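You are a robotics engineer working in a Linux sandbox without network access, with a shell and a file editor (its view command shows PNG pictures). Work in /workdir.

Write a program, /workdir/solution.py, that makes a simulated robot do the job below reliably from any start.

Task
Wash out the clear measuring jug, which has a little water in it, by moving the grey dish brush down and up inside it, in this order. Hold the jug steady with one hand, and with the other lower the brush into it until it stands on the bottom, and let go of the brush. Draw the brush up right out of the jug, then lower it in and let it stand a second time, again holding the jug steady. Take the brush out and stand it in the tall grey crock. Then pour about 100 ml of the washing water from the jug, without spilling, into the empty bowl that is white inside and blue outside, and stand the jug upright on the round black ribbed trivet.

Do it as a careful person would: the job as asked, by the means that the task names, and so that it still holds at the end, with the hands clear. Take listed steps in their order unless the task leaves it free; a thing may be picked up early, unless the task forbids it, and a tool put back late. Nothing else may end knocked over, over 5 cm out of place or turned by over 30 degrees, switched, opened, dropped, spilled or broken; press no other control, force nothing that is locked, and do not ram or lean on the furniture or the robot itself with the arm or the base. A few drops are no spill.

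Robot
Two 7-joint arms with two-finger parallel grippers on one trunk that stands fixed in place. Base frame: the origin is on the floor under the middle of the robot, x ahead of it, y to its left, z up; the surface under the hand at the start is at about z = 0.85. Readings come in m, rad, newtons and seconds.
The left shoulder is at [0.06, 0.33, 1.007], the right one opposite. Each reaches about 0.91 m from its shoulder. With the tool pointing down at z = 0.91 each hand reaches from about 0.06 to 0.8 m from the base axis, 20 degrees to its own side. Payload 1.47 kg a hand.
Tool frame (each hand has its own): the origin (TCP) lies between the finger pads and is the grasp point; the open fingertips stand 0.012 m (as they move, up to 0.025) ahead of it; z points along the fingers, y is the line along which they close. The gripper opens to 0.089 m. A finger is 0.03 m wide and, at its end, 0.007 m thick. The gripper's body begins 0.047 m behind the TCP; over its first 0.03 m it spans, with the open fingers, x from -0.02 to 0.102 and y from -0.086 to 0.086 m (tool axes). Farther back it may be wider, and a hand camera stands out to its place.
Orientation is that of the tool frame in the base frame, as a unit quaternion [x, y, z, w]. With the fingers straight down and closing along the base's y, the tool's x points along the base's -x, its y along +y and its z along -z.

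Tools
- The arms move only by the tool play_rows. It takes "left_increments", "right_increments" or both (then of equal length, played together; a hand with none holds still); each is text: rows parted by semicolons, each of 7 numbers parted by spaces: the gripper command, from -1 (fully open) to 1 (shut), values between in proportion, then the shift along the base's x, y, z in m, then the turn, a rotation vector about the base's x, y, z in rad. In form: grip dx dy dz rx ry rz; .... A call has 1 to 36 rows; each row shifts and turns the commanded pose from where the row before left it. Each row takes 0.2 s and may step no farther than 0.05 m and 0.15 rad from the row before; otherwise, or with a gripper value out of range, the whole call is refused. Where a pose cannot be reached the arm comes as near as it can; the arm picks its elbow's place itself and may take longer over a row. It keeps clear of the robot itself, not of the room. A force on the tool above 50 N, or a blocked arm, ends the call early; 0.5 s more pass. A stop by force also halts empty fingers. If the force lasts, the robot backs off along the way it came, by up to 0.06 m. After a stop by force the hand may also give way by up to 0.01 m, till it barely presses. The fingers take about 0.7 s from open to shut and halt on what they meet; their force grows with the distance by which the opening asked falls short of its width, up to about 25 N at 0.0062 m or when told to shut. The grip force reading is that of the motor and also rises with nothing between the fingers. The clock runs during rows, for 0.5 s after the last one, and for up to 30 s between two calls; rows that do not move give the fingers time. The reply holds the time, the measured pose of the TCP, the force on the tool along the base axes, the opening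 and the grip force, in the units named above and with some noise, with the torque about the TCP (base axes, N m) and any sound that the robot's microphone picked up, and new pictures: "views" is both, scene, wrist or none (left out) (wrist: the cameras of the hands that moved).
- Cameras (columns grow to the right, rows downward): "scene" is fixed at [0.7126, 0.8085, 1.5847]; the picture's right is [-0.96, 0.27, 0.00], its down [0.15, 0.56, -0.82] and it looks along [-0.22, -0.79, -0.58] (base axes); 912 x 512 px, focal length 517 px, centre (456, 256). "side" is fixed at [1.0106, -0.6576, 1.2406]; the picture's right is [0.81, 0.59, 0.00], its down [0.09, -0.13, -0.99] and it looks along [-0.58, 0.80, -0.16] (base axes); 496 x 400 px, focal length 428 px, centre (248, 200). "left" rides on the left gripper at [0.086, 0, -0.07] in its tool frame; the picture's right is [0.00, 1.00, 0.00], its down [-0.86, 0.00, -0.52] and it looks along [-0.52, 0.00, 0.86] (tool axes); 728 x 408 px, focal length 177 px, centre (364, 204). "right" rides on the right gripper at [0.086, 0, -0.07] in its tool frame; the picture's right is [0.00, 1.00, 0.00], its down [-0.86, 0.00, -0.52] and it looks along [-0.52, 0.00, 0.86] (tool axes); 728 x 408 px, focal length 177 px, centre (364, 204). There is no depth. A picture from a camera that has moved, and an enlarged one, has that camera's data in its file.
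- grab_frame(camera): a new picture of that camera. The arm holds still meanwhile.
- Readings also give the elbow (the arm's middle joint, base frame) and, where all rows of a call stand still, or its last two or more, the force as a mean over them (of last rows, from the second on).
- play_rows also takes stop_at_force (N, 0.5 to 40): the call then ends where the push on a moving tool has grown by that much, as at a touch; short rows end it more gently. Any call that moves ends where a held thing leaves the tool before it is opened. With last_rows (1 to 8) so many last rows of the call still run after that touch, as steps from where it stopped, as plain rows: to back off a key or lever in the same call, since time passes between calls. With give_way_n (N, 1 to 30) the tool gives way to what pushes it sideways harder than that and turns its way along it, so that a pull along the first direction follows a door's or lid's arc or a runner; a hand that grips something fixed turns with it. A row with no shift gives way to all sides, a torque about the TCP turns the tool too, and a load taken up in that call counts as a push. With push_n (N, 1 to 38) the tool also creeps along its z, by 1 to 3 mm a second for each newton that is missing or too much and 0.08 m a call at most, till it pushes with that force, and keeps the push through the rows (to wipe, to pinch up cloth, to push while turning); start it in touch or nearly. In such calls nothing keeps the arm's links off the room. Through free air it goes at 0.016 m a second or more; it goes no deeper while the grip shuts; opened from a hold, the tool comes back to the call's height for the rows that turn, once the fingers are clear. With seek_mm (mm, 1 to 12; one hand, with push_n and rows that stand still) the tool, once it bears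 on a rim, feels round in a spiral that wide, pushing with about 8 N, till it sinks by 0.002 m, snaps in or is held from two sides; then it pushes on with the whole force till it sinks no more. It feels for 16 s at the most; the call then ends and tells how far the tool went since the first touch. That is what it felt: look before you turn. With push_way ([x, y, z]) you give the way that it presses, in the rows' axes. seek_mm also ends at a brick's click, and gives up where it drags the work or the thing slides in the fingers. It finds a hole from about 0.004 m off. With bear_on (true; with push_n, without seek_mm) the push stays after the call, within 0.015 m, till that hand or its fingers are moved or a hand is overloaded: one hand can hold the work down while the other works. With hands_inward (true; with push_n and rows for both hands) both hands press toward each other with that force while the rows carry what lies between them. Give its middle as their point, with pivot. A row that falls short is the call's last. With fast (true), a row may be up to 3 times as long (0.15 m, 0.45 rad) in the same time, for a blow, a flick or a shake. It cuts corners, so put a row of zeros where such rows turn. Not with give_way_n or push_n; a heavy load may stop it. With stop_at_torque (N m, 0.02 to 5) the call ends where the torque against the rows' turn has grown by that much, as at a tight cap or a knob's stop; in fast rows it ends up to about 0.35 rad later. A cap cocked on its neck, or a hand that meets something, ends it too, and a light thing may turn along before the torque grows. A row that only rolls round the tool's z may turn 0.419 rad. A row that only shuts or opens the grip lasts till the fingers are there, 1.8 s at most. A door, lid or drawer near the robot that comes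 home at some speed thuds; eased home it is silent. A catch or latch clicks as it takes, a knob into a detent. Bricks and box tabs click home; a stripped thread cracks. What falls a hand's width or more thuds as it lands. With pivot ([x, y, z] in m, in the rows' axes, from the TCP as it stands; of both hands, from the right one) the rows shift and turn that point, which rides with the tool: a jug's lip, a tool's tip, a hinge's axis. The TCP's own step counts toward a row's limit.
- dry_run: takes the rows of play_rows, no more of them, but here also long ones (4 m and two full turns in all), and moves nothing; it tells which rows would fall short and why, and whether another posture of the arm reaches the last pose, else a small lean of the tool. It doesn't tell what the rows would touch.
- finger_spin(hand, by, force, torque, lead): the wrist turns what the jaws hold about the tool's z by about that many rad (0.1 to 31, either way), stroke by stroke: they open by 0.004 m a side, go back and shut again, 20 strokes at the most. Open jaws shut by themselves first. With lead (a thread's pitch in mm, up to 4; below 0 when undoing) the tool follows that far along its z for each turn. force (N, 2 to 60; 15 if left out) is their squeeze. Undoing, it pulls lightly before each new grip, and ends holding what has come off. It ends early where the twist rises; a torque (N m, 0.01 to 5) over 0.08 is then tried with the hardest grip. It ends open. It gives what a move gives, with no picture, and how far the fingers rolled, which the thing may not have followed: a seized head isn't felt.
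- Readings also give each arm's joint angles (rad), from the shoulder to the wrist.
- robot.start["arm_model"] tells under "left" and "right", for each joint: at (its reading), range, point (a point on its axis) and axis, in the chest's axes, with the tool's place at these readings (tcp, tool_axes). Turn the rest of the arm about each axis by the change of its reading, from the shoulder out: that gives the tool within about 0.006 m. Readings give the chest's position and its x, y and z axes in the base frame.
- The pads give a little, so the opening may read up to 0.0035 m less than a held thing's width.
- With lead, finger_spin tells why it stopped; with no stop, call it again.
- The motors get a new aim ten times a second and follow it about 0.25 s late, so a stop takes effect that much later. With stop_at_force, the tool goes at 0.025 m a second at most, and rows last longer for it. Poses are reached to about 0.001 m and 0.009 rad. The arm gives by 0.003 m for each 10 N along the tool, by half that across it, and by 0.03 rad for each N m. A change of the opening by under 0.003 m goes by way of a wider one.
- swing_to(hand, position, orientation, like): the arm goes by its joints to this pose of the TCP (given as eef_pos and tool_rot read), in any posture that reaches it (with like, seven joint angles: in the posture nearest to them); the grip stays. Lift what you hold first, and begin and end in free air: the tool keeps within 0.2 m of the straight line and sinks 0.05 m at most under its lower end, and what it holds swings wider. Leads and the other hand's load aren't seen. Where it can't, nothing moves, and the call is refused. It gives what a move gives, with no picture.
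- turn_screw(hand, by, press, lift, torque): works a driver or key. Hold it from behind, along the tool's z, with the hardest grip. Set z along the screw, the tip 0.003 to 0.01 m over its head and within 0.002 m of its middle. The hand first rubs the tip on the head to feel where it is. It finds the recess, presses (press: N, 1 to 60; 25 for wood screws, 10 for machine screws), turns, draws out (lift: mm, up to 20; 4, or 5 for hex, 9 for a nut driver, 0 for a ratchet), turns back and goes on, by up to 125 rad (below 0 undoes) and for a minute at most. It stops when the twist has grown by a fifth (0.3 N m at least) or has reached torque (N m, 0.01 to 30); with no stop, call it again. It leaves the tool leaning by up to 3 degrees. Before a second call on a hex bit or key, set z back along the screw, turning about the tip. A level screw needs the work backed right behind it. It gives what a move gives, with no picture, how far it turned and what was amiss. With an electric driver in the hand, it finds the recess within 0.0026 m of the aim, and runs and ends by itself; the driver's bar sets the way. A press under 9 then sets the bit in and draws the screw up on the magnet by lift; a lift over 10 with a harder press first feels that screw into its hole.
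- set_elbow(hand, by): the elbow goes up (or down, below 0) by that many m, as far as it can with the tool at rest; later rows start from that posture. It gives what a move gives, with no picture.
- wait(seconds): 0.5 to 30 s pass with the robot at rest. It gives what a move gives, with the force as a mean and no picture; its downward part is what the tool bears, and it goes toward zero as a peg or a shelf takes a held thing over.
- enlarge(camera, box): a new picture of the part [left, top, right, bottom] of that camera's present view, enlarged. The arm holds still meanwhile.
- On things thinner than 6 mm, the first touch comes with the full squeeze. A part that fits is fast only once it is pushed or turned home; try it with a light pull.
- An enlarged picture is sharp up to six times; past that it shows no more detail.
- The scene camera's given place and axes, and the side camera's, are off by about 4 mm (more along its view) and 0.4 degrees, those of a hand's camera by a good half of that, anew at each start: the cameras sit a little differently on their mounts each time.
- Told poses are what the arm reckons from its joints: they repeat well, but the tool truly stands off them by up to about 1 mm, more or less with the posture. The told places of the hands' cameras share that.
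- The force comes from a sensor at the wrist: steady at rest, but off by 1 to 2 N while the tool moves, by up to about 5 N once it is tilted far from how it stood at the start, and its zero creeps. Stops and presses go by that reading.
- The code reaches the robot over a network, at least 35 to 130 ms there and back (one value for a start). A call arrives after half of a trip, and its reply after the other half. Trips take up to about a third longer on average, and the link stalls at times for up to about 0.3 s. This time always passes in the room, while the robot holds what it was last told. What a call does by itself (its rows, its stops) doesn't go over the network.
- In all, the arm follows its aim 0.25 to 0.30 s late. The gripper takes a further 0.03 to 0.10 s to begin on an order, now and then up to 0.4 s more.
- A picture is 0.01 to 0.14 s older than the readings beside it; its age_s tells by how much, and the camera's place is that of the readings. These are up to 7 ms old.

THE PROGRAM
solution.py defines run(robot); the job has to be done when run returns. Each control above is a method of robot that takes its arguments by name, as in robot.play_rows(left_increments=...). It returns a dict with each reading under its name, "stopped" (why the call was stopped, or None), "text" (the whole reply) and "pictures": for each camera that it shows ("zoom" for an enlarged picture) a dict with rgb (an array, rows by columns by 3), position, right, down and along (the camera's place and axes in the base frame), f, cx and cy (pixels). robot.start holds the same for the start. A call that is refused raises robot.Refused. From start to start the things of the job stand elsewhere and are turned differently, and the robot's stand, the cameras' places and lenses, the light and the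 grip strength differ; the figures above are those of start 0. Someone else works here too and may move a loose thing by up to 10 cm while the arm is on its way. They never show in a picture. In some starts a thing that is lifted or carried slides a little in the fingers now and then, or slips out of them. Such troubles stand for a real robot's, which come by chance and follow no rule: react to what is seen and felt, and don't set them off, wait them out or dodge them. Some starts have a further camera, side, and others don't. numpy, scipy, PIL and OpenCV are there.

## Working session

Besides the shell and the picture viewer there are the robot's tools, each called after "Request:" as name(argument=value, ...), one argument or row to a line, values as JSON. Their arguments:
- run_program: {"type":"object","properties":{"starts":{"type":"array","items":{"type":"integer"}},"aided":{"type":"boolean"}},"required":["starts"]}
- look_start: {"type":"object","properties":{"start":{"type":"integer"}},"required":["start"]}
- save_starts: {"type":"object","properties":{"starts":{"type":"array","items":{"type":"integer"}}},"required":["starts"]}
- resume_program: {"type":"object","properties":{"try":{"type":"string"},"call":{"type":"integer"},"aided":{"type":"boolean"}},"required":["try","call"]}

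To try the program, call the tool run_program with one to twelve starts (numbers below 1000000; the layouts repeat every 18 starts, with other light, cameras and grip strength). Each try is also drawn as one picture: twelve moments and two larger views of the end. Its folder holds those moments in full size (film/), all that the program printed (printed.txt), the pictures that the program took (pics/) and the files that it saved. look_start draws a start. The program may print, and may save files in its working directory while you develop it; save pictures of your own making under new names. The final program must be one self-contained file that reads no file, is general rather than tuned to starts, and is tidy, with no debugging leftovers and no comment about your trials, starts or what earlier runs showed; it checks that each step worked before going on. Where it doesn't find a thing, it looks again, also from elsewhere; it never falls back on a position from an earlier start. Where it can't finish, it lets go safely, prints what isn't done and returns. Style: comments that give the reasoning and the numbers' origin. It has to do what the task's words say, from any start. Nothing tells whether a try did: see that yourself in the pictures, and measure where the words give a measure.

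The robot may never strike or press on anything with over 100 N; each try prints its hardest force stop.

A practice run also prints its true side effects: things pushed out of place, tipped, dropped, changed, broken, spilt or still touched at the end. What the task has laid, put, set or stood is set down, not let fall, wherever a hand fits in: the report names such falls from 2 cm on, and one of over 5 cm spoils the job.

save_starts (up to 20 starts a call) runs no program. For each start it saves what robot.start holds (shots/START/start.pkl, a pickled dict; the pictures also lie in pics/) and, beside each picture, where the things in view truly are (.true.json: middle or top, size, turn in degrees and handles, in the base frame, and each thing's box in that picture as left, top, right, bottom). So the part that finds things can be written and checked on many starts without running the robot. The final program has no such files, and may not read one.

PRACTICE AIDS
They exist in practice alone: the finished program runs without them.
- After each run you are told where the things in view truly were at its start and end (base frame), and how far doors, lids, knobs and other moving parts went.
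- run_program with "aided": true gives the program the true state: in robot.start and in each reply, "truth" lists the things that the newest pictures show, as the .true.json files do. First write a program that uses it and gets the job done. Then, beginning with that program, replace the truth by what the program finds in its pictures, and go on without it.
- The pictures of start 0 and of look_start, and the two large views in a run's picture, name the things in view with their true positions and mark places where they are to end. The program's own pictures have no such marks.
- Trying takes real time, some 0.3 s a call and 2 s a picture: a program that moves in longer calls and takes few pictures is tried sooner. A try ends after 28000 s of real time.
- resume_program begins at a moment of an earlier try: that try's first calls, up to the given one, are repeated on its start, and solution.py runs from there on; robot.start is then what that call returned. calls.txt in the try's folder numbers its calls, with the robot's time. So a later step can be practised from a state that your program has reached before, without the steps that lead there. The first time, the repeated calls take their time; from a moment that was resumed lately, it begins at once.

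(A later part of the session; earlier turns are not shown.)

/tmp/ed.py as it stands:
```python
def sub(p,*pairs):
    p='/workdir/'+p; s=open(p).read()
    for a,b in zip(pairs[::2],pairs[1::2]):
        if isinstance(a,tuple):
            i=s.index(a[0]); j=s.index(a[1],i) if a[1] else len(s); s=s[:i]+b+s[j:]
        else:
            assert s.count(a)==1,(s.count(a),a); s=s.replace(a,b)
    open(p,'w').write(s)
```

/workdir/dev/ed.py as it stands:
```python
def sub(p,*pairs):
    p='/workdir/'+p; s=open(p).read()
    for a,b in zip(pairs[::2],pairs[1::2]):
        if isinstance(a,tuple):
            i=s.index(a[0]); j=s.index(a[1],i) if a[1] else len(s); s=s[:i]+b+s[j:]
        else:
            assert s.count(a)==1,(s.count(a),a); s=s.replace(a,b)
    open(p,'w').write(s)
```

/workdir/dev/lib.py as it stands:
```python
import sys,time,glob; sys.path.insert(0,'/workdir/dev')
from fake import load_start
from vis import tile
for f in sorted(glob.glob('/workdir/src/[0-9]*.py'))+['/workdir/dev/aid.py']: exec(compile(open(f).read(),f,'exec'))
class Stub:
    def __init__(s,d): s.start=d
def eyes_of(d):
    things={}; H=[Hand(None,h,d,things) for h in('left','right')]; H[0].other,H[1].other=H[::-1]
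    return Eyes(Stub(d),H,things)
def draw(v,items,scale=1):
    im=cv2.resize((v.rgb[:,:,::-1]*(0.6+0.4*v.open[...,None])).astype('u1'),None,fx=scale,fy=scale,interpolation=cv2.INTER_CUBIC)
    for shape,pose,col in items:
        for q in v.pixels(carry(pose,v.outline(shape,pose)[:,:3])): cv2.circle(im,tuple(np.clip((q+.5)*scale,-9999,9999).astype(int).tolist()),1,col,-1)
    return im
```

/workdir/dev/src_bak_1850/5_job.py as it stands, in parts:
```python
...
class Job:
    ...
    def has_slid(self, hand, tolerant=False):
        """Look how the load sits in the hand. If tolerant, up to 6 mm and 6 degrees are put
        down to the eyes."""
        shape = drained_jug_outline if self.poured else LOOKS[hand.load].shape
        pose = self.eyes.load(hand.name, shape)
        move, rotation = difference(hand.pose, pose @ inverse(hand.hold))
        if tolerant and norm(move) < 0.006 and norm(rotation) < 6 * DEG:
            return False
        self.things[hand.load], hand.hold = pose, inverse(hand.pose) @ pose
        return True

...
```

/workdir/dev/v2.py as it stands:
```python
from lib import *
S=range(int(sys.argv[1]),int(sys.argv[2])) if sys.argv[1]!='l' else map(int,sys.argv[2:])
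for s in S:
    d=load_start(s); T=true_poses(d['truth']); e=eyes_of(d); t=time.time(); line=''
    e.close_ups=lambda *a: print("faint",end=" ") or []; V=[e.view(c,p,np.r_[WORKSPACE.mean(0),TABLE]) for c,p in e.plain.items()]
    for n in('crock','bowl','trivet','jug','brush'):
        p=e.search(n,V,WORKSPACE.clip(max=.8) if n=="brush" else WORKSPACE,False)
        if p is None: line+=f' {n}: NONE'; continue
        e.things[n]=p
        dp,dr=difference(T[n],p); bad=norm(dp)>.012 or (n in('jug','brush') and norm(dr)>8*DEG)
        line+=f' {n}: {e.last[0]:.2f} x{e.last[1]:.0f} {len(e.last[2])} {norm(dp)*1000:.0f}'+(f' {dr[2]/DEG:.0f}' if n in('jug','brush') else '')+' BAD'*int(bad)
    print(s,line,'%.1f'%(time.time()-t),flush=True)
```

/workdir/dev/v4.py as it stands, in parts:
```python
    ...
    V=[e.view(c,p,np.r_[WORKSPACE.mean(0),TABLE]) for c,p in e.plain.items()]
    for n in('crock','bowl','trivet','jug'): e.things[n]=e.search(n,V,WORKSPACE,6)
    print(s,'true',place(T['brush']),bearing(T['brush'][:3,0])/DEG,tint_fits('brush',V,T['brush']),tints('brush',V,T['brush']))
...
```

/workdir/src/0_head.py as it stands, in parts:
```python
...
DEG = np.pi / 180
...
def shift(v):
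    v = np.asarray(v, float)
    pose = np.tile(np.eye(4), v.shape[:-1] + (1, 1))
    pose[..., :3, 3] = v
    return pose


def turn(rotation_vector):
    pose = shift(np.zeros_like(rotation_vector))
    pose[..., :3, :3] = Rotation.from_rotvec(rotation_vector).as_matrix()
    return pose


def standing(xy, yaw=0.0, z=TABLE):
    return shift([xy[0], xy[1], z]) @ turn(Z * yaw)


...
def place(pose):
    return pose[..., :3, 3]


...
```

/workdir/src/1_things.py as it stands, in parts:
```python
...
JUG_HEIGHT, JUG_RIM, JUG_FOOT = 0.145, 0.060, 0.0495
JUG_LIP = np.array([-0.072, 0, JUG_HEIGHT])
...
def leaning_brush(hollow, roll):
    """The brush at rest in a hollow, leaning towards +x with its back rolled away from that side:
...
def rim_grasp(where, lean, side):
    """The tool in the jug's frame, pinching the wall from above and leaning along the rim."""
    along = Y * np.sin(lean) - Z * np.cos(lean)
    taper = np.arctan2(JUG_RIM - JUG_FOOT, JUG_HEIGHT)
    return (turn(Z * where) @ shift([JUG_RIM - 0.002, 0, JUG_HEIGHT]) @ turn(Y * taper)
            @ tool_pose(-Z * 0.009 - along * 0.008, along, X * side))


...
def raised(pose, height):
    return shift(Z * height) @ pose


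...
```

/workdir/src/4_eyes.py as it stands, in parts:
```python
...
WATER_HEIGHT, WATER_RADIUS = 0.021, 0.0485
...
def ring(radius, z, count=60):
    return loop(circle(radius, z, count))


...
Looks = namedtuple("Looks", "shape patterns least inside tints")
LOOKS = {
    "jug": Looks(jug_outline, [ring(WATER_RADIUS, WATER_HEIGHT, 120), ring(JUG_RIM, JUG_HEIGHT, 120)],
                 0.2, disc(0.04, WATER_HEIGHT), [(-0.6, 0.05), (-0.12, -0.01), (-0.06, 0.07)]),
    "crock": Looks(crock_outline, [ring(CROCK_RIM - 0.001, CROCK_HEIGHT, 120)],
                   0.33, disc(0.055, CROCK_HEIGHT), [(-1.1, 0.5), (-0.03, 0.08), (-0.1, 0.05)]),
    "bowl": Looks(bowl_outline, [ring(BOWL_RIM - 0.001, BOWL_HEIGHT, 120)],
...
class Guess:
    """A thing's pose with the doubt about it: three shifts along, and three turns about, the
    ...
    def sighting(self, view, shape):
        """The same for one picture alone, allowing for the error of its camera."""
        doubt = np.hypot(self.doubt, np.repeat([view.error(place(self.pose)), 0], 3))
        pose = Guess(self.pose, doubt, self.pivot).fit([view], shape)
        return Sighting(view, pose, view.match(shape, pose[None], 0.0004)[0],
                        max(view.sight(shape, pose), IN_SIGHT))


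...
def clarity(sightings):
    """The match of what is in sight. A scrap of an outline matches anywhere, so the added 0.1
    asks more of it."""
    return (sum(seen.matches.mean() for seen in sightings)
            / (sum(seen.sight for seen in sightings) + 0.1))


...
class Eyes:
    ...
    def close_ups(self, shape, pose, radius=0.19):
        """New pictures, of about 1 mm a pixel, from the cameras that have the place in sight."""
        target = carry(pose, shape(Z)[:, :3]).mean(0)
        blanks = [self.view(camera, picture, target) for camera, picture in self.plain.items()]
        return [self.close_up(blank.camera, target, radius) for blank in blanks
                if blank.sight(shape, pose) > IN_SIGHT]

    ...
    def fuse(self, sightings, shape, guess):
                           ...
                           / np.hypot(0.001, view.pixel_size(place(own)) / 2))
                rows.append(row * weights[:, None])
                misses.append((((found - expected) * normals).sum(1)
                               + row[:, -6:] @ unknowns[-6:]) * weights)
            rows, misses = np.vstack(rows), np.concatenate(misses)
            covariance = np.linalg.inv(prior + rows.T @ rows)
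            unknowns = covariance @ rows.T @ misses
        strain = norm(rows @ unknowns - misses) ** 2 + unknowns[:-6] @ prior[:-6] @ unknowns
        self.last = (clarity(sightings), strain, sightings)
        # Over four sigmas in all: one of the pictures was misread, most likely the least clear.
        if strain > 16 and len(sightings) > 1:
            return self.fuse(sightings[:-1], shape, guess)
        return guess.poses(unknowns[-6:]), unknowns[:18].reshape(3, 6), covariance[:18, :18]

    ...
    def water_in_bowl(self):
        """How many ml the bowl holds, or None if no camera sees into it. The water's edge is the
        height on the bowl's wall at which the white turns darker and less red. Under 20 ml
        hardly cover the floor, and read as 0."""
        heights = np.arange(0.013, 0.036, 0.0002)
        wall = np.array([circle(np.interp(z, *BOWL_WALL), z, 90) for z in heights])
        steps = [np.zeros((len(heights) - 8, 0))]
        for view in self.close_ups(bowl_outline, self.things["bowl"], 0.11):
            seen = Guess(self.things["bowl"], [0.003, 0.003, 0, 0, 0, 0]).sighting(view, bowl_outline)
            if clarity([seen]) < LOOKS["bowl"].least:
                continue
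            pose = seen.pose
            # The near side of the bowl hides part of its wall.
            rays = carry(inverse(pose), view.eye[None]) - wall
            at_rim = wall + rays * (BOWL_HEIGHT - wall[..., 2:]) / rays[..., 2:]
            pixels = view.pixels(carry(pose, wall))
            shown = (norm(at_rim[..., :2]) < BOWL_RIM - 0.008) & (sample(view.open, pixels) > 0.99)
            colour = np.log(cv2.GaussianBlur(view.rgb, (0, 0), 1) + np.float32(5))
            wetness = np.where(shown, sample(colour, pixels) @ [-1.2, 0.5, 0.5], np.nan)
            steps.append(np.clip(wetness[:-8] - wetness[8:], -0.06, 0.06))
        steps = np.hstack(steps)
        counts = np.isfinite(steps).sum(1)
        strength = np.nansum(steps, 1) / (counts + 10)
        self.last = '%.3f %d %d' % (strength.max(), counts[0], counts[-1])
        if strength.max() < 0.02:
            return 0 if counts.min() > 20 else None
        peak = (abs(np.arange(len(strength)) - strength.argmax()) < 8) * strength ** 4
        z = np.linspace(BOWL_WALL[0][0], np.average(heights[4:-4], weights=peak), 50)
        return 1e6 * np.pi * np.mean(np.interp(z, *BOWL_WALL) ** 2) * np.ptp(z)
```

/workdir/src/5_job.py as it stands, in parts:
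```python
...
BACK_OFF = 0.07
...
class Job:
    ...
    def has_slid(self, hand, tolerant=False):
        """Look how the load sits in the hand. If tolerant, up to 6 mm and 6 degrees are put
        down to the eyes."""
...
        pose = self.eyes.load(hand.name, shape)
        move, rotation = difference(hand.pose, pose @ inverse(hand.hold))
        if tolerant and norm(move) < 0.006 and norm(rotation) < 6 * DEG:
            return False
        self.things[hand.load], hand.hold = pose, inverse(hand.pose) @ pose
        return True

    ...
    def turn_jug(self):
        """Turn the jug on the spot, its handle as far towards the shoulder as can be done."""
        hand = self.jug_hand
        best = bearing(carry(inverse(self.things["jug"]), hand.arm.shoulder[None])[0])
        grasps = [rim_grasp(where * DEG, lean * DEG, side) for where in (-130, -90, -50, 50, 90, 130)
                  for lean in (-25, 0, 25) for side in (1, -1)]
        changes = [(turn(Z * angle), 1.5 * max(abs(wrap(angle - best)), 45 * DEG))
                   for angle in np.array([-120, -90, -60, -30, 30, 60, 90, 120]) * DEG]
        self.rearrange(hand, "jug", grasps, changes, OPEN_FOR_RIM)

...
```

```bash
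cd /workdir/dev; export OMP_NUM_THREADS=1; python3 - <<'E'
from ed import sub
sub('src/5_job.py',
'''        shape = drained_jug_outline if self.poured else LOOKS[hand.load].shape
''','''        shape = LOOKS[hand.load].shape
        if hand.load == "jug" and (self.poured or self.things["jug"][2, 2] < np.cos(30 * DEG)):
            shape = drained_jug_outline   # the water no longer makes a ring on its wall
''')
E
sed -i 's/e.search(n,V,WORKSPACE,6)/e.search(n,V,WORKSPACE.clip(max=.8) if n=="brush" else WORKSPACE,False)/; s/    V=\[e.view/    e.close_ups=lambda *a: print("faint",end=" ") or []; V=[e.view/' v2.py
(timeout 560 python3 p1.py 0 18 > /tmp/a0.txt 2>&1 &  timeout 560 python3 v2.py 0 38 > /tmp/a1.txt 2>&1; wait); cut -c1-150 /tmp/a0.txt | tail -22; grep -c . /tmp/a1.txt; grep 'BAD\|NONE\|faint' /tmp/a1.txt; tail -3 /tmp/a1.txt
```

```text
Done: the bowl holds about 100 ml.
7 yaw -44 92 ok t=160 cpu=6 reach_ly:0/1.3[10] steady_j:39/1.8 bring_br:1/3.0[9] bring_br:1/2.5 bring_br:1/2.4 bring_br:1/2.4 take_jug:9/1.0
Done: the bowl holds about 100 ml.
8 yaw 173 -94 ok t=144 cpu=5 steady_j:0/0.3 steady_j:7/1.3 bring_br:2/2.1 take_jug:6/1.0
Done: the bowl holds about 100 ml.
9 yaw 101 -78 ok t=146 cpu=5 steady_j:0/0.2 steady_j:2/1.6 take_jug:2/0.8
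Done: the bowl holds about 100 ml.
10 yaw 174 112 ok t=142 cpu=5 reach_ly:0/0.8[9] steady_j:7/1.2 take_jug:0/0.1 take_jug:8/0.9
Done: the bowl holds about 100 ml.
11 yaw -146 -177 ok t=157 cpu=4 steady_j:7/1.2 bring_br:0/0.7[10] take_jug:2/1.4
Done: the bowl holds about 100 ml.
12 yaw -15 -80 ok t=164 cpu=5 steady_j:0/0.4 steady_j:36/1.7 bring_br:2/2.9 bring_br:2/2.6 bring_br:2/2.5 bring_br:2/2.5 take_jug: rearrang:159/1.9 ta
Done: the bowl holds about 100 ml.
13 yaw 90 3 ok t=156 cpu=5 steady_j:6/0.9 steady_j:2/1.6 bring_br:0/1.2[11] park:0/0.5[8] take_jug:0/1.1
Done: the bowl holds about 100 ml.
14 yaw -114 118 ok t=153 cpu=5 reach_ly:2/1.8[10] steady_j:16/1.7 bring_br:2/3.2[11] bring_br:2/2.8 reach_st:8/2.2 bring_br:2/3.0 bring_br:2/3.0 reach
Done: the bowl holds about 100 ml.
15 yaw 88 -59 ok t=153 cpu=5 steady_j:3/0.5 steady_j:2/1.6 bring_br:0/1.1[9] park:0/0.5[10] take_jug:2/1.0
Done: the bowl holds about 100 ml.
16 yaw 2 78 ok t=164 cpu=4 reach_ly:0/1.1[12] steady_j:0/0.3 steady_j:28/1.8 bring_br:2/2.8[9] bring_br:2/2.4 bring_br:2/2.5 bring_br:2/2.5 take_jug:5
Done: the bowl holds about 100 ml.
17 yaw -22 -85 ok t=167 cpu=6 steady_j:0/0.3 steady_j:36/1.7 bring_br:2/2.9[9] bring_br:2/2.5 bring_br:2/2.4 bring_br:2/2.4 take_jug: rearrang:263/2.0
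38
35  crock: 0.59 x3 3 3 bowl: 0.75 x2 3 2 trivet: 0.65 x4 3 3 jug: 0.41 x1 3 4 0 brush: 0.37 x3 3 4 0 7.6
36  crock: 0.57 x2 3 1 bowl: 0.78 x0 3 1 trivet: 0.67 x1 2 2 jug: 0.41 x3 3 1 -1 brush: 0.39 x2 3 3 -1 6.7
37  crock: 0.53 x1 3 3 bowl: 0.77 x1 3 4 trivet: 0.69 x8 3 2 jug: 0.44 x0 3 4 -0 brush: 0.36 x3 3 6 0 7.3
```

```bash
cd /workdir/dev; export OMP_NUM_THREADS=1; grep -c ' ok ' /tmp/a0.txt; python3 - <<'E'
from ed import sub
sub('src/4_eyes.py',
"        self.last = (clarity(sightings), strain, sightings)\n","",
"        self.last = '%.3f %d %d' % (strength.max(), counts[0], counts[-1])\n","")
sub('dev/lib.py',"exec(compile(open(f).read(),f,'exec'))",
'''exec(compile(open(f).read().replace("        # Over four sigmas","        self.last = (clarity(sightings), strain, sightings) #").replace("(counts + 10)","(counts + 10); self.last = '%.3f %d %d' % (strength.max(), counts[0], counts[-1])"),f,'exec'))''')
E
cd ..; awk 'length>100 {print FILENAME":"FNR": "$0}' src/*.py; python3 -m pyflakes --version; cat src/[0-9]*.py > /tmp/s.py; python3 -m pyflakes /tmp/s.py
```

```text
18
src/1_things.py:12: BOWL_WALL = ((0.008, 0.0106, 0.0168, 0.023, 0.0284, 0.036), (0.028, 0.0332, 0.0414, 0.0485, 0.0532, 0.0583))
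src/1_things.py:145:     return standing(place(bowl), side) @ shift([0.015, 0, height]) @ turn(Y * -tilt) @ shift(-JUG_LIP)
src/4_eyes.py:235:     "jug": Looks(jug_outline, [ring(WATER_RADIUS, WATER_HEIGHT, 120), ring(JUG_RIM, JUG_HEIGHT, 120)],
src/4_eyes.py:624:             seen = Guess(self.things["bowl"], [0.003, 0.003, 0, 0, 0, 0]).sighting(view, bowl_outline)
src/5_job.py:135:                 ways.append([raised(old, BACK_OFF), old, raised(old, 0.045), raised(new, 0.045), new])
src/5_job.py:297:             rest = standing(place(self.things[hollow]), side * DEG) @ leaning_brush(hollow, roll * DEG)
src/5_job.py:438:         grasps = [rim_grasp(where * DEG, lean * DEG, side) for where in (-130, -90, -50, 50, 90, 130)
python3.13: No module named pyflakes
python3.13: No module named pyflakes
```

```bash
cd /workdir/dev; export OMP_NUM_THREADS=1; python3 - <<'E'
from ed import sub
sub('src/1_things.py',
"0.036), (0.028, 0.0332","0.036),\n             (0.028, 0.0332",
"    return standing(place(bowl), side) @ shift([0.015, 0, height]) @ turn(Y * -tilt) @ shift(-JUG_LIP)\n",
"    lip = standing(place(bowl), side) @ shift([0.015, 0, height])\n    return lip @ turn(Y * -tilt) @ shift(-JUG_LIP)\n")
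sub('src/4_eyes.py',
'''    "jug": Looks(jug_outline, [ring(WATER_RADIUS, WATER_HEIGHT, 120), ring(JUG_RIM, JUG_HEIGHT, 120)],
''','''    "jug": Looks(jug_outline,
                 [ring(WATER_RADIUS, WATER_HEIGHT, 120), ring(JUG_RIM, JUG_HEIGHT, 120)],
''',
'''        for view in self.close_ups(bowl_outline, self.things["bowl"], 0.11):
            seen = Guess(self.things["bowl"], [0.003, 0.003, 0, 0, 0, 0]).sighting(view, bowl_outline)
''','''        guess = Guess(self.things["bowl"], [0.003, 0.003, 0, 0, 0, 0])
        for view in self.close_ups(bowl_outline, guess.pose, 0.11):
            seen = guess.sighting(view, bowl_outline)
''')
sub('src/5_job.py',
'''                ways.append([raised(old, BACK_OFF), old, raised(old, 0.045), raised(new, 0.045), new])
''','''                ways.append([raised(old, BACK_OFF), old, *raised([old, new], 0.045), new])
''',
'''            rest = standing(place(self.things[hollow]), side * DEG) @ leaning_brush(hollow, roll * DEG)
''','''            rest = (standing(place(self.things[hollow]), side * DEG)
                    @ leaning_brush(hollow, roll * DEG))
''',
'''        grasps = [rim_grasp(where * DEG, lean * DEG, side) for where in (-130, -90, -50, 50, 90, 130)
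''','''        grasps = [rim_grasp(where * DEG, lean * DEG, side)
                  for where in (-130, -90, -50, 50, 90, 130)
''')
E
cat mk.sh; sh mk.sh; python3 p1.py 12 13 | cut -c1-100
```

```text
#!/bin/sh
cd /workdir; cat src/[0-9]*.py dev/log.py > solution.py
Done: the bowl holds about 100 ml.
12 yaw -15 -80 ok t=164 cpu=5 steady_j:0/0.4 steady_j:36/1.7 bring_br:2/2.9 bring_br:2/2.6 bring_br:
```

Request:
run_program(
  starts=[130,131,132,133,134,135,137,138,139,140,141,142],
  aided=true,
)

```text
start 130: the program ran to its end; ended at 241 s after 184 calls; force stops 0; side effects: none; picture: runs/028_start130/film.png
truly, at the start (base frame, m): measuring jug middle [0.437, 0.176, 0.922], turned -165.0 degrees; dish brush middle [0.412, -0.212, 0.87], turned 155.0 degrees; utensil crock middle [0.654, -0.136, 0.93], turned -54.0 degrees; cereal bowl middle [0.449, 0.412, 0.884], turned -91.0 degrees; trivet top [0.854, 0.259, 0.868], turned -101.0 degrees
truly, at the end (base frame, m): measuring jug middle [0.84, 0.261, 0.94], turned 178.0 degrees; dish brush middle [0.666, -0.117, 0.976], turned -121.0 degrees; utensil crock middle [0.654, -0.136, 0.93], turned -54.0 degrees; cereal bowl middle [0.449, 0.412, 0.884], turned -91.0 degrees; trivet top [0.854, 0.259, 0.868], turned -101.0 degrees
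Done: the bowl holds about 98 ml.
real 747 s, cpu 46 s

start 131: the program ran to its end; ended at 280 s after 202 calls; force stops 0; side effects: none; picture: runs/028_start131/film.png
truly, at the start (base frame, m): measuring jug middle [0.55, 0.065, 0.922], turned 90.0 degrees; dish brush middle [0.394, 0.006, 0.87], turned -65.0 degrees; utensil crock middle [0.651, -0.123, 0.93], turned 52.0 degrees; cereal bowl middle [0.48, 0.46, 0.884], turned -33.0 degrees; trivet top [0.762, 0.246, 0.868], turned 150.0 degrees
truly, at the end (base frame, m): measuring jug middle [0.751, 0.255, 0.94], turned 134.0 degrees; dish brush middle [0.667, -0.141, 0.977], turned 134.0 degrees; utensil crock middle [0.651, -0.123, 0.93], turned 52.0 degrees; cereal bowl middle [0.48, 0.46, 0.884], turned -33.0 degrees; trivet top [0.762, 0.246, 0.868], turned 150.0 degrees
truly, parts that move: left hot plate heat dial turns from 210 (shut) to 0 (open) degrees: 210 at the start, 210 to 210 on the way, 210 at the end
Done: the bowl holds about 100 ml.
real 838 s, cpu 51 s

start 132: the program ran to its end; ended at 244 s after 173 calls; force stops 0; side effects: none; picture: runs/028_start132/film.png
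truly, at the start (base frame, m): measuring jug middle [0.486, 0.01, 0.922], turned -8.0 degrees; dish brush middle [0.446, -0.253, 0.87], turned 82.0 degrees; utensil crock middle [0.664, -0.169, 0.93], turned 108.0 degrees; cereal bowl middle [0.407, 0.375, 0.884], turned -116.0 degrees; trivet top [0.829, 0.171, 0.868], turned 51.0 degrees
truly, at the end (base frame, m): measuring jug middle [0.825, 0.157, 0.94], turned -104.0 degrees; dish brush middle [0.683, -0.181, 0.976], turned 149.0 degrees; utensil crock middle [0.664, -0.169, 0.93], turned 108.0 degrees; cereal bowl middle [0.407, 0.375, 0.884], turned -116.0 degrees; trivet top [0.829, 0.171, 0.868], turned 51.0 degrees
truly, parts that move: left hot plate heat dial turns from 210 (shut) to 0 (open) degrees: 210 at the start, 210 to 210 on the way, 210 at the end
Done: the bowl holds about 94 ml.
real 711 s, cpu 41 s

start 133: the program ran to its end; ended at 285 s after 199 calls; force stops 0; side effects: none; picture: runs/028_start133/film.png
truly, at the start (base frame, m): measuring jug middle [0.356, 0.133, 0.922], turned -44.0 degrees; dish brush middle [0.286, -0.147, 0.87], turned 92.0 degrees; utensil crock middle [0.543, -0.212, 0.93], turned 121.0 degrees; cereal bowl middle [0.344, 0.471, 0.884], turned 1.0 degrees; trivet top [0.821, 0.28, 0.868], turned 0.0 degrees
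truly, at the end (base frame, m): measuring jug middle [0.811, 0.289, 0.94], turned 153.0 degrees; dish brush middle [0.54, -0.191, 0.976], turned -77.0 degrees; utensil crock middle [0.543, -0.212, 0.93], turned 121.0 degrees; cereal bowl middle [0.344, 0.471, 0.884], turned 1.0 degrees; trivet top [0.821, 0.28, 0.868], turned 0.0 degrees
Done: the bowl holds about 99 ml.
real 863 s, cpu 47 s

start 134: the program ran to its end; ended at 244 s after 188 calls; force stops 0; side effects: none; picture: runs/028_start134/film.png
truly, at the start (base frame, m): measuring jug middle [0.578, 0.199, 0.922], turned 173.0 degrees; dish brush middle [0.384, 0.025, 0.87], turned -94.0 degrees; utensil crock middle [0.611, -0.139, 0.93], turned -109.0 degrees; cereal bowl middle [0.367, 0.532, 0.884], turned 52.0 degrees; trivet top [0.82, 0.28, 0.868], turned -1.0 degrees
truly, at the end (base frame, m): measuring jug middle [0.805, 0.279, 0.94], turned -169.0 degrees; dish brush middle [0.631, -0.152, 0.977], turned 149.0 degrees; utensil crock middle [0.611, -0.139, 0.93], turned -109.0 degrees; cereal bowl middle [0.367, 0.532, 0.884], turned 52.0 degrees; trivet top [0.82, 0.28, 0.868], turned -1.0 degrees
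truly, parts that move: left hot plate heat dial turns from 210 (shut) to 0 (open) degrees: 210 at the start, 210 to 210 on the way, 210 at the end
Done: the bowl holds about 97 ml.
real 737 s, cpu 46 s

start 135: the program ran to its end; ended at 257 s after 195 calls; force stops 0; side effects: none; picture: runs/028_start135/film.png
truly, at the start (base frame, m): measuring jug middle [0.515, 0.103, 0.922], turned 101.0 degrees; dish brush middle [0.366, -0.139, 0.87], turned -78.0 degrees; utensil crock middle [0.575, -0.159, 0.93], turned -58.0 degrees; cereal bowl middle [0.373, 0.457, 0.884], turned -20.0 degrees; trivet top [0.751, 0.239, 0.868], turned 121.0 degrees
truly, at the end (base frame, m): measuring jug middle [0.74, 0.251, 0.94], turned 134.0 degrees; dish brush middle [0.589, -0.175, 0.976], turned 135.0 degrees; utensil crock middle [0.575, -0.159, 0.93], turned -58.0 degrees; cereal bowl middle [0.373, 0.457, 0.884], turned -20.0 degrees; trivet top [0.751, 0.239, 0.868], turned 121.0 degrees
truly, parts that move: left hot plate heat dial turns from 210 (shut) to 0 (open) degrees: 210 at the start, 210 to 210 on the way, 210 at the end
Done: the bowl holds about 100 ml.
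real 837 s, cpu 50 s

start 137: the program ran to its end; ended at 356 s after 261 calls; force stops 0; side effects: none; picture: runs/028_start137/film.png
truly, at the start (base frame, m): measuring jug middle [0.46, 0.053, 0.922], turned -146.0 degrees; dish brush middle [0.361, -0.311, 0.87], turned -177.0 degrees; utensil crock middle [0.54, -0.124, 0.93], turned 89.0 degrees; cereal bowl middle [0.262, 0.264, 0.884], turned 10.0 degrees; trivet top [0.751, 0.22, 0.868], turned 108.0 degrees
truly, at the end (base frame, m): measuring jug middle [0.74, 0.23, 0.94], turned 133.0 degrees; dish brush middle [0.558, -0.136, 0.976], turned 150.0 degrees; utensil crock middle [0.54, -0.124, 0.93], turned 89.0 degrees; cereal bowl middle [0.262, 0.264, 0.884], turned 10.0 degrees; trivet top [0.751, 0.22, 0.868], turned 108.0 degrees; tablespoon middle [0.62, -0.355, 0.859], turned 4.0 degrees
truly, parts that move: left hot plate heat dial turns from 210 (shut) to 0 (open) degrees: 210 at the start, 210 to 210 on the way, 210 at the end
Trying to pour 100 ml into the bowl: the jug slipped out of the left hand.
Trying to pour 100 ml into the bowl: the jug slid in the fingers.
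Done: the bowl holds about 99 ml.
real 1010 s, cpu 63 s

start 138: the program ran to its end; ended at 553 s after 396 calls; force stops 0; side effects: spilled 27 ml or g; something was spilt; picture: runs/028_start138/film.png
truly, at the start (base frame, m): measuring jug middle [0.642, 0.051, 0.922], turned -15.0 degrees; dish brush middle [0.411, -0.014, 0.87], turned -80.0 degrees; utensil crock middle [0.645, -0.188, 0.93], turned 162.0 degrees; cereal bowl middle [0.579, 0.326, 0.884], turned 91.0 degrees; trivet top [0.857, 0.166, 0.868], turned 83.0 degrees
truly, at the end (base frame, m): measuring jug middle [0.843, 0.158, 0.94], turned -150.0 degrees; dish brush middle [0.666, -0.183, 0.976], turned -164.0 degrees; utensil crock middle [0.645, -0.188, 0.93], turned 162.0 degrees; cereal bowl middle [0.579, 0.327, 0.884], turned 92.0 degrees; trivet top [0.857, 0.166, 0.868], turned 83.0 degrees
truly, parts that move: left hot plate heat dial turns from 210 (shut) to 0 (open) degrees: 210 at the start, 210 to 210 on the way, 210 at the end
Trying to stand the brush in the crock: the brush slipped out of the right hand.
Trying to stand the brush in the crock: the right hand cannot get to the brush.
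Trying to pour 100 ml into the bowl: the jug slipped out of the left hand.
Trying to pour 100 ml into the bowl: the jug slid in the fingers.
Done: the bowl holds about 95 ml.
real 1708 s, cpu 97 s

start 139: the program ran to its end; ended at 308 s after 240 calls; force stops 0; side effects: none; picture: runs/028_start139/film.png
truly, at the start (base frame, m): measuring jug middle [0.55, 0.015, 0.922], turned 90.0 degrees; dish brush middle [0.5, -0.129, 0.87], turned 3.0 degrees; utensil crock middle [0.584, -0.292, 0.93], turned -80.0 degrees; cereal bowl middle [0.399, 0.385, 0.884], turned 40.0 degrees; trivet top [0.854, 0.147, 0.868], turned -19.0 degrees
truly, at the end (base frame, m): measuring jug middle [0.838, 0.146, 0.94], turned -179.0 degrees; dish brush middle [0.596, -0.312, 0.977], turned 120.0 degrees; utensil crock middle [0.584, -0.292, 0.93], turned -80.0 degrees; cereal bowl middle [0.399, 0.385, 0.884], turned 40.0 degrees; trivet top [0.854, 0.147, 0.868], turned -19.0 degrees
truly, parts that move: left hot plate heat dial turns from 210 (shut) to 0 (open) degrees: 210 at the start, 210 to 210 on the way, 210 at the end
Trying to stand the brush in the jug: the brush has been moved.
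Done: the bowl holds about 104 ml.
real 935 s, cpu 56 s

start 140: the program ran to its end; ended at 258 s after 189 calls; force stops 0; side effects: none; picture: runs/028_start140/film.png
truly, at the start (base frame, m): measuring jug middle [0.471, 0.174, 0.922], turned -114.0 degrees; dish brush middle [0.439, -0.155, 0.87], turned 118.0 degrees; utensil crock middle [0.628, -0.238, 0.93], turned 103.0 degrees; cereal bowl middle [0.406, 0.489, 0.884], turned -149.0 degrees; trivet top [0.897, 0.194, 0.868], turned -83.0 degrees
truly, at the end (base frame, m): measuring jug middle [0.887, 0.201, 0.94], turned 150.0 degrees; dish brush middle [0.641, -0.219, 0.977], turned -119.0 degrees; utensil crock middle [0.628, -0.238, 0.93], turned 103.0 degrees; cereal bowl middle [0.406, 0.489, 0.884], turned -149.0 degrees; trivet top [0.897, 0.194, 0.868], turned -83.0 degrees
Done: the bowl holds about 96 ml.
real 770 s, cpu 50 s

start 141: the program ran to its end; ended at 80 s after 62 calls; force stops 0; side effects: none; picture: runs/028_start141/film.png
truly, at the start (base frame, m): measuring jug middle [0.546, -0.023, 0.922], turned 88.0 degrees; dish brush middle [0.332, -0.072, 0.87], turned -59.0 degrees; utensil crock middle [0.606, -0.271, 0.93], turned -69.0 degrees; cereal bowl middle [0.32, 0.183, 0.884], turned 55.0 degrees; trivet top [0.586, 0.213, 0.868], turned -175.0 degrees
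truly, at the end (base frame, m): measuring jug middle [0.546, -0.023, 0.922], turned 88.0 degrees; dish brush middle [0.311, 0.015, 0.87], turned -59.0 degrees; utensil crock middle [0.606, -0.271, 0.93], turned -69.0 degrees; cereal bowl middle [0.32, 0.183, 0.884], turned 55.0 degrees; trivet top [0.586, 0.213, 0.868], turned -175.0 degrees
Trying to stand the brush in the jug: stopped in row 10 (right hand): the force on the tool changed by as much as was asked; the commanded pose now lies on the row's line, as far along as the tool got.
Trying to stand the brush in the jug: the right hand cannot get to the brush.
Trying to stand the brush in the jug: the right hand cannot get to the brush.
Trying to stand the brush in the jug: the right hand cannot get to the brush.
Trying to stand the brush in the jug: the right hand cannot get to the brush.
Not done: stand the brush in the jug; stand the brush in the jug a second time; stand the brush in the crock; pour 100 ml into the bowl; stand the jug on the trivet.
real 130 s, cpu 15 s

start 142: the program ran to its end; ended at 269 s after 201 calls; force stops 0; side effects: none; picture: runs/028_start142/film.png
truly, at the start (base frame, m): measuring jug middle [0.585, 0.048, 0.922], turned 2.0 degrees; dish brush middle [0.36, -0.095, 0.87], turned 78.0 degrees; utensil crock middle [0.561, -0.12, 0.93], turned -148.0 degrees; cereal bowl middle [0.327, 0.3, 0.884], turned -128.0 degrees; trivet top [0.743, 0.298, 0.868], turned -16.0 degrees
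truly, at the end (base frame, m): measuring jug middle [0.754, 0.309, 0.94], turned 45.0 degrees; dish brush middle [0.578, -0.139, 0.977], turned 136.0 degrees; utensil crock middle [0.561, -0.12, 0.93], turned -148.0 degrees; cereal bowl middle [0.327, 0.3, 0.884], turned -128.0 degrees; trivet top [0.743, 0.298, 0.868], turned -16.0 degrees
truly, parts that move: left hot plate heat dial turns from 210 (shut) to 0 (open) degrees: 210 at the start, 210 to 210 on the way, 210 at the end
Done: the bowl holds about 97 ml.
real 860 s, cpu 55 s
```

```bash
cd /workdir; grep -v '^   \(swing\|off\)' runs/028_start138/log.txt | grep -v swing_to | cut -c1-200 | awk '/take_jug|turn_jug/{f=1} f' | head -100
```

```text
231.3 play_rows pour>take_jug>turn_jug>rearrange>set_gap gaps 0.04 0.0504 F [-0.1, 0.5, -0.1] [0.0, -0.1, 0.0]  
232.2 play_rows pour>take_jug>turn_jug>rearrange>close_in>move gaps 0.04 0.0504 F [-0.2, 0.3, 0.0] [0.1, -0.2, -0.1]  
235.6 play_rows take_jug>turn_jug>rearrange>close_in>feel_way_to>move gaps 0.04 0.0504 F [0.3, 0.2, -0.3] [0.2, -0.1, 0.2]  
   look 21 near_last_place ['jug'] ['scene', 'left', 'right'] 1.2s pose
238.4 play_rows take_jug>turn_jug>rearrange>take>grip>set_gap gaps 0.0052 0.0504 F [0.7, 0.1, 0.1] [0.0, -0.3, 0.1]  
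245.6 play_rows pour>take_jug>turn_jug>rearrange>move gaps 0.0052 0.0504 F [0.0, 0.6, -3.0] [0.1, 0.0, 0.1]  
247.5 play_rows pour>take_jug>turn_jug>rearrange>touch_down>move gaps 0.0052 0.0504 F [-0.1, 0.2, -2.5] [0.0, -0.1, 0.0] stopped in row 5 (left hand): the force on the tool changed by as much as was a
248.9 play_rows pour>take_jug>turn_jug>rearrange>let_go>set_gap gaps 0.04 0.0504 F [0.0, 0.2, -0.2] [0.1, -0.2, -0.2]  
250.3 play_rows pour>take_jug>turn_jug>rearrange>back_off>move gaps 0.04 0.0504 F [0.5, 0.4, 0.7] [0.2, 0.0, 0.0]  
   look 22 locate ['jug'] ['scene', 'left', 'right'] 1.3s None
260.8 play_rows pour>take_jug>close_in_on_jug>close_in>move gaps 0.04 0.0504 F [0.4, 0.3, -0.2] [0.2, 0.1, 0.1]  
264.2 play_rows pour>take_jug>close_in_on_jug>close_in>feel_way_to>move gaps 0.04 0.0504 F [0.2, 0.2, -0.2] [0.4, 0.0, 0.1]  
   look 23 near_last_place ['jug'] ['scene', 'left', 'right'] 1.3s pose
267.2 play_rows pour>take_jug>take>grip>set_gap gaps 0.0083 0.0504 F [0.0, -0.2, 0.2] [0.3, 0.0, 0.1]  
270.6 play_rows pour>take_jug>move gaps 0.0 0.0504 F [0.2, 0.4, -0.1] [0.0, 0.0, -0.1] stopped in row 12 (left hand): the held thing left the tool; the commanded pose is now the measured one 
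271.8 play_rows recover>set_gap gaps 0.0 0.0585 F [0.1, 0.5, -0.2] [0.0, -0.1, 0.0]  
272.6 play_rows recover>park>move gaps 0.0 0.0585 F [0.2, 0.5, -0.2] [0.1, -0.2, 0.0]  
274.1 play_rows recover>set_gap gaps 0.0299 0.0585 F [0.1, 0.3, -0.3] [0.3, -0.2, -0.1]  
275.7 play_rows recover>back_off>move gaps 0.0299 0.0585 F [0.5, 0.0, -0.5] [0.2, -0.1, -0.1]  
   look 24 locate ['jug'] ['scene', 'left', 'right'] 1.1s None
   look 25 locate ['jug'] ['scene', 'left', 'right'] 1.2s None
323.4 play_rows pour>take_jug>turn_jug>rearrange>set_gap gaps 0.04 0.0585 F [0.2, 0.4, -0.2] [0.1, 0.0, 0.2]  
324.3 play_rows pour>take_jug>turn_jug>rearrange>close_in>move gaps 0.04 0.0585 F [0.0, 0.5, -0.2] [0.0, 0.0, 0.4]  
328.5 play_rows take_jug>turn_jug>rearrange>close_in>feel_way_to>move gaps 0.04 0.0585 F [0.0, 0.4, 0.0] [0.1, 0.1, 0.2]  
   look 26 near_last_place ['jug'] ['scene', 'left', 'right'] 0.6s pose
330.8 play_rows take_jug>turn_jug>rearrange>take>grip>set_gap gaps 0.006 0.0585 F [-0.3, 0.5, 0.3] [0.2, -0.1, 0.2]  
338.0 play_rows pour>take_jug>turn_jug>rearrange>move gaps 0.006 0.0585 F [0.0, 0.1, -2.7] [0.1, -0.1, 0.1]  
339.6 play_rows pour>take_jug>turn_jug>rearrange>touch_down>move gaps 0.006 0.0585 F [0.1, 0.6, -1.5] [0.0, 0.0, 0.2]  
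341.1 play_rows pour>take_jug>turn_jug>rearrange>let_go>set_gap gaps 0.04 0.0585 F [0.2, 0.4, -0.1] [0.1, 0.0, 0.3]  
342.3 play_rows pour>take_jug>turn_jug>rearrange>back_off>move gaps 0.04 0.0585 F [0.3, 0.2, -0.4] [0.4, 0.0, 0.3]  
   look 27 locate ['jug'] ['scene', 'left', 'right'] 1.3s None
355.6 play_rows pour>take_jug>close_in_on_jug>close_in>move gaps 0.04 0.0585 F [0.3, 0.0, -0.3] [0.1, 0.2, 0.1]  
359.0 play_rows pour>take_jug>close_in_on_jug>close_in>feel_way_to>move gaps 0.04 0.0585 F [0.0, 0.5, -0.4] [0.2, -0.1, 0.3]  
   look 28 near_last_place ['jug'] ['scene', 'left', 'right'] 1.3s pose
362.3 play_rows pour>take_jug>take>grip>set_gap gaps 0.0083 0.0585 F [0.4, 0.5, 0.4] [0.2, 0.0, 0.3]  
365.5 play_rows pour>take_jug>move gaps 0.0083 0.0585 F [0.1, 0.6, -3.0] [0.1, -0.1, 0.2]  
   look 29 load ['left'] ['scene', 'left', 'right'] 3.3s pose
371.9 play_rows pour>move gaps 0.0073 0.0585 F [0.0, 0.3, -2.8] [0.1, 0.0, 0.1]  
   look 30 locate ['bowl'] ['scene', 'left', 'right'] 0.3s None
   look 31 load ['left'] ['scene', 'left', 'right'] 3.4s pose
378.1 play_rows pour>check_jug>put_back>move gaps 0.0073 0.0585 F [0.5, 0.0, -2.6] [-0.2, 0.2, 0.2]  
386.8 play_rows pour>check_jug>put_back>set_down>touch_down>move gaps 0.0065 0.0585 F [0.1, 0.5, -2.6] [0.0, 0.1, 0.2]  
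389.9 play_rows pour>check_jug>put_back>set_down>touch_down>move gaps 0.0065 0.0585 F [-0.4, 0.1, -1.9] [-0.1, 0.0, 0.1] stopped in row 13 (left hand): the force on the tool changed by as much as was 
391.3 play_rows pour>check_jug>put_back>set_down>let_go>set_gap gaps 0.038 0.0585 F [-0.2, 0.2, -0.3] [0.0, 0.3, -0.1]  
392.5 play_rows pour>check_jug>put_back>set_down>back_off>move gaps 0.038 0.0585 F [-0.1, 0.6, -0.6] [0.0, 0.1, 0.1]  
394.1 play_rows recover>park>move gaps 0.038 0.0585 F [0.3, 0.6, -0.2] [0.1, 0.2, 0.2]  
395.3 play_rows recover>set_gap gaps 0.058 0.0585 F [0.3, 0.2, -0.1] [0.0, 0.0, 0.1]  
   look 32 locate ['jug'] ['scene', 'left', 'right'] 1.3s None
   look 33 locate ['jug'] ['scene', 'left', 'right'] 1.2s None
416.9 play_rows pour>take_jug>close_in_on_jug>set_gap gaps 0.04 0.0585 F [0.2, 0.3, 0.0] [0.1, 0.0, 0.2]  
417.7 play_rows pour>take_jug>close_in_on_jug>close_in>move gaps 0.04 0.0585 F [0.2, 0.2, -0.4] [0.1, 0.1, 0.1]  
421.1 play_rows pour>take_jug>close_in_on_jug>close_in>feel_way_to>move gaps 0.04 0.0585 F [-0.1, 0.3, -0.1] [0.2, 0.1, 0.1]  
   look 34 near_last_place ['jug'] ['scene', 'left', 'right'] 1.3s pose
424.0 play_rows pour>take_jug>take>grip>set_gap gaps 0.0083 0.0585 F [0.2, 0.5, -0.1] [0.1, 0.1, 0.2]  
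427.2 play_rows pour>take_jug>move gaps 0.0083 0.0585 F [0.2, 0.5, -2.9] [0.3, 0.0, 0.2]  
   look 35 load ['left'] ['scene', 'left', 'right'] 3.2s pose
432.7 play_rows pour>move gaps 0.0081 0.0585 F [-0.1, 0.0, -2.8] [0.0, -0.3, 0.2]  
   look 36 locate ['bowl'] ['scene', 'left', 'right'] 0.3s None
   look 37 load ['left'] ['scene', 'left', 'right'] 3.1s pose
439.6 play_rows pour>move gaps 0.0083 0.0585 F [0.2, 0.2, -2.8] [0.2, -0.2, 0.2]  
   look 38 load ['left'] ['scene', 'left', 'right'] 3.1s pose
   look 39 locate ['bowl'] ['scene', 'left', 'right'] 0.3s None
446.4 play_rows pour>move gaps 0.0083 0.0585 F [0.4, 0.4, -2.8] [0.1, 0.1, 0.1]  
450.0 wait pour gaps 0.0083 0.0585 F [0.0, 0.4, -2.5] [0.3, 0.0, 0.0]  
451.4 play_rows pour>move gaps 0.0083 0.0585 F [0.4, 0.1, -2.5] [0.1, -0.1, 0.2]  
454.0 wait pour gaps 0.0083 0.0585 F [0.1, 0.1, -2.5] [0.2, 0.1, 0.4]  
   look 40 water_in_bowl [] ['scene', 'left', 'right'] 0.3s 0
   look 41 load ['left'] ['scene', 'left', 'right'] 3.1s pose
   look 42 locate ['bowl'] ['scene', 'left', 'right'] 0.3s None
462.5 play_rows pour>move gaps 0.0083 0.0585 F [0.2, 0.0, -2.4] [0.2, 0.0, 0.2]  
466.1 wait pour gaps 0.0083 0.0585 F [0.1, 0.0, -2.1] [0.2, -0.1, 0.1]  
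467.7 play_rows pour>move gaps 0.0083 0.0585 F [-0.1, 0.5, -2.3] [0.2, -0.1, 0.0]  
470.3 wait pour gaps 0.0083 0.0585 F [0.0, 0.2, -2.3] [0.3, 0.0, 0.1]  
   look 43 water_in_bowl [] ['scene', 'left', 'right'] 0.3s 70.79875076631122
   look 44 load ['left'] ['scene', 'left', 'right'] 2.8s pose
   look 45 locate ['bowl'] ['scene', 'left', 'right'] 0.3s None
479.4 play_rows pour>move gaps 0.0081 0.0585 F [0.1, 0.2, -1.9] [0.4, 0.0, 0.2]  
482.9 wait pour gaps 0.0081 0.0585 F [0.3, 0.1, -1.9] [0.1, 0.0, 0.2]  
484.7 play_rows pour>move gaps 0.0081 0.0585 F [-0.2, 0.4, -1.7] [-0.2, -0.4, 0.4]  
487.3 wait pour gaps 0.0081 0.0585 F [-0.1, 0.0, -2.0] [0.0, -0.1, 0.3]  
   look 46 water_in_bowl [] ['scene', 'left', 'right'] 0.3s 91.57800030543409
   look 47 load ['left'] ['scene', 'left', 'right'] 3.1s pose
   look 48 locate ['bowl'] ['scene', 'left', 'right'] 0.3s None
496.8 play_rows pour>move gaps 0.0081 0.0585 F [0.5, -0.3, -1.7] [0.0, 0.0, 0.1]  
500.4 wait pour gaps 0.0081 0.0585 F [0.1, -0.1, -1.8] [0.2, 0.0, 0.1]  
502.2 play_rows pour>move gaps 0.0081 0.0585 F [0.3, 0.3, -2.0] [0.0, -0.1, 0.2]  
504.9 wait pour gaps 0.0081 0.0585 F [0.4, 0.2, -2.0] [0.0, -0.1, 0.0]  
   look 49 water_in_bowl [] ['scene', 'left', 'right'] 0.3s 93.64796985012302
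   look 50 load ['left'] ['scene', 'left', 'right'] 3.2s pose
   look 51 locate ['bowl'] ['scene', 'left', 'right'] 0.3s None
514.9 play_rows pour>move gaps 0.0081 0.0585 F [0.2, 0.1, -1.7] [0.0, 0.0, 0.0]  
518.4 wait pour gaps 0.0081 0.0585 F [0.3, 0.0, -1.8] [0.0, -0.2, 0.1]  
520.4 play_rows pour>move gaps 0.0081 0.0585 F [0.2, 0.0, -1.6] [0.1, -0.1, 0.0]  
523.0 wait pour gaps 0.0081 0.0585 F [0.2, 0.1, -1.6] [0.1, 0.1, 0.0]  
   look 52 water_in_bowl [] ['scene', 'left', 'right'] 0.3s 94.5632367752391
526.5 play_rows pour>move gaps 0.0081 0.0585 F [0.2, 0.1, -1.5] [0.0, 0.0, 0.0]  
   look 53 load ['left'] ['scene', 'left', 'right'] 3.2s pose
532.8 play_rows put_jug_away>move gaps 0.0081 0.0585 F [0.1, 0.3, -1.9] [0.0, -0.1, 0.0]  
   look 54 load ['left'] ['scene', 'left', 'right'] 3.0s pose
536.9 play_rows put_jug_away>move gaps 0.0081 0.0585 F [0.4, 0.2, -1.8] [0.2, -0.2, 0.0]  
```

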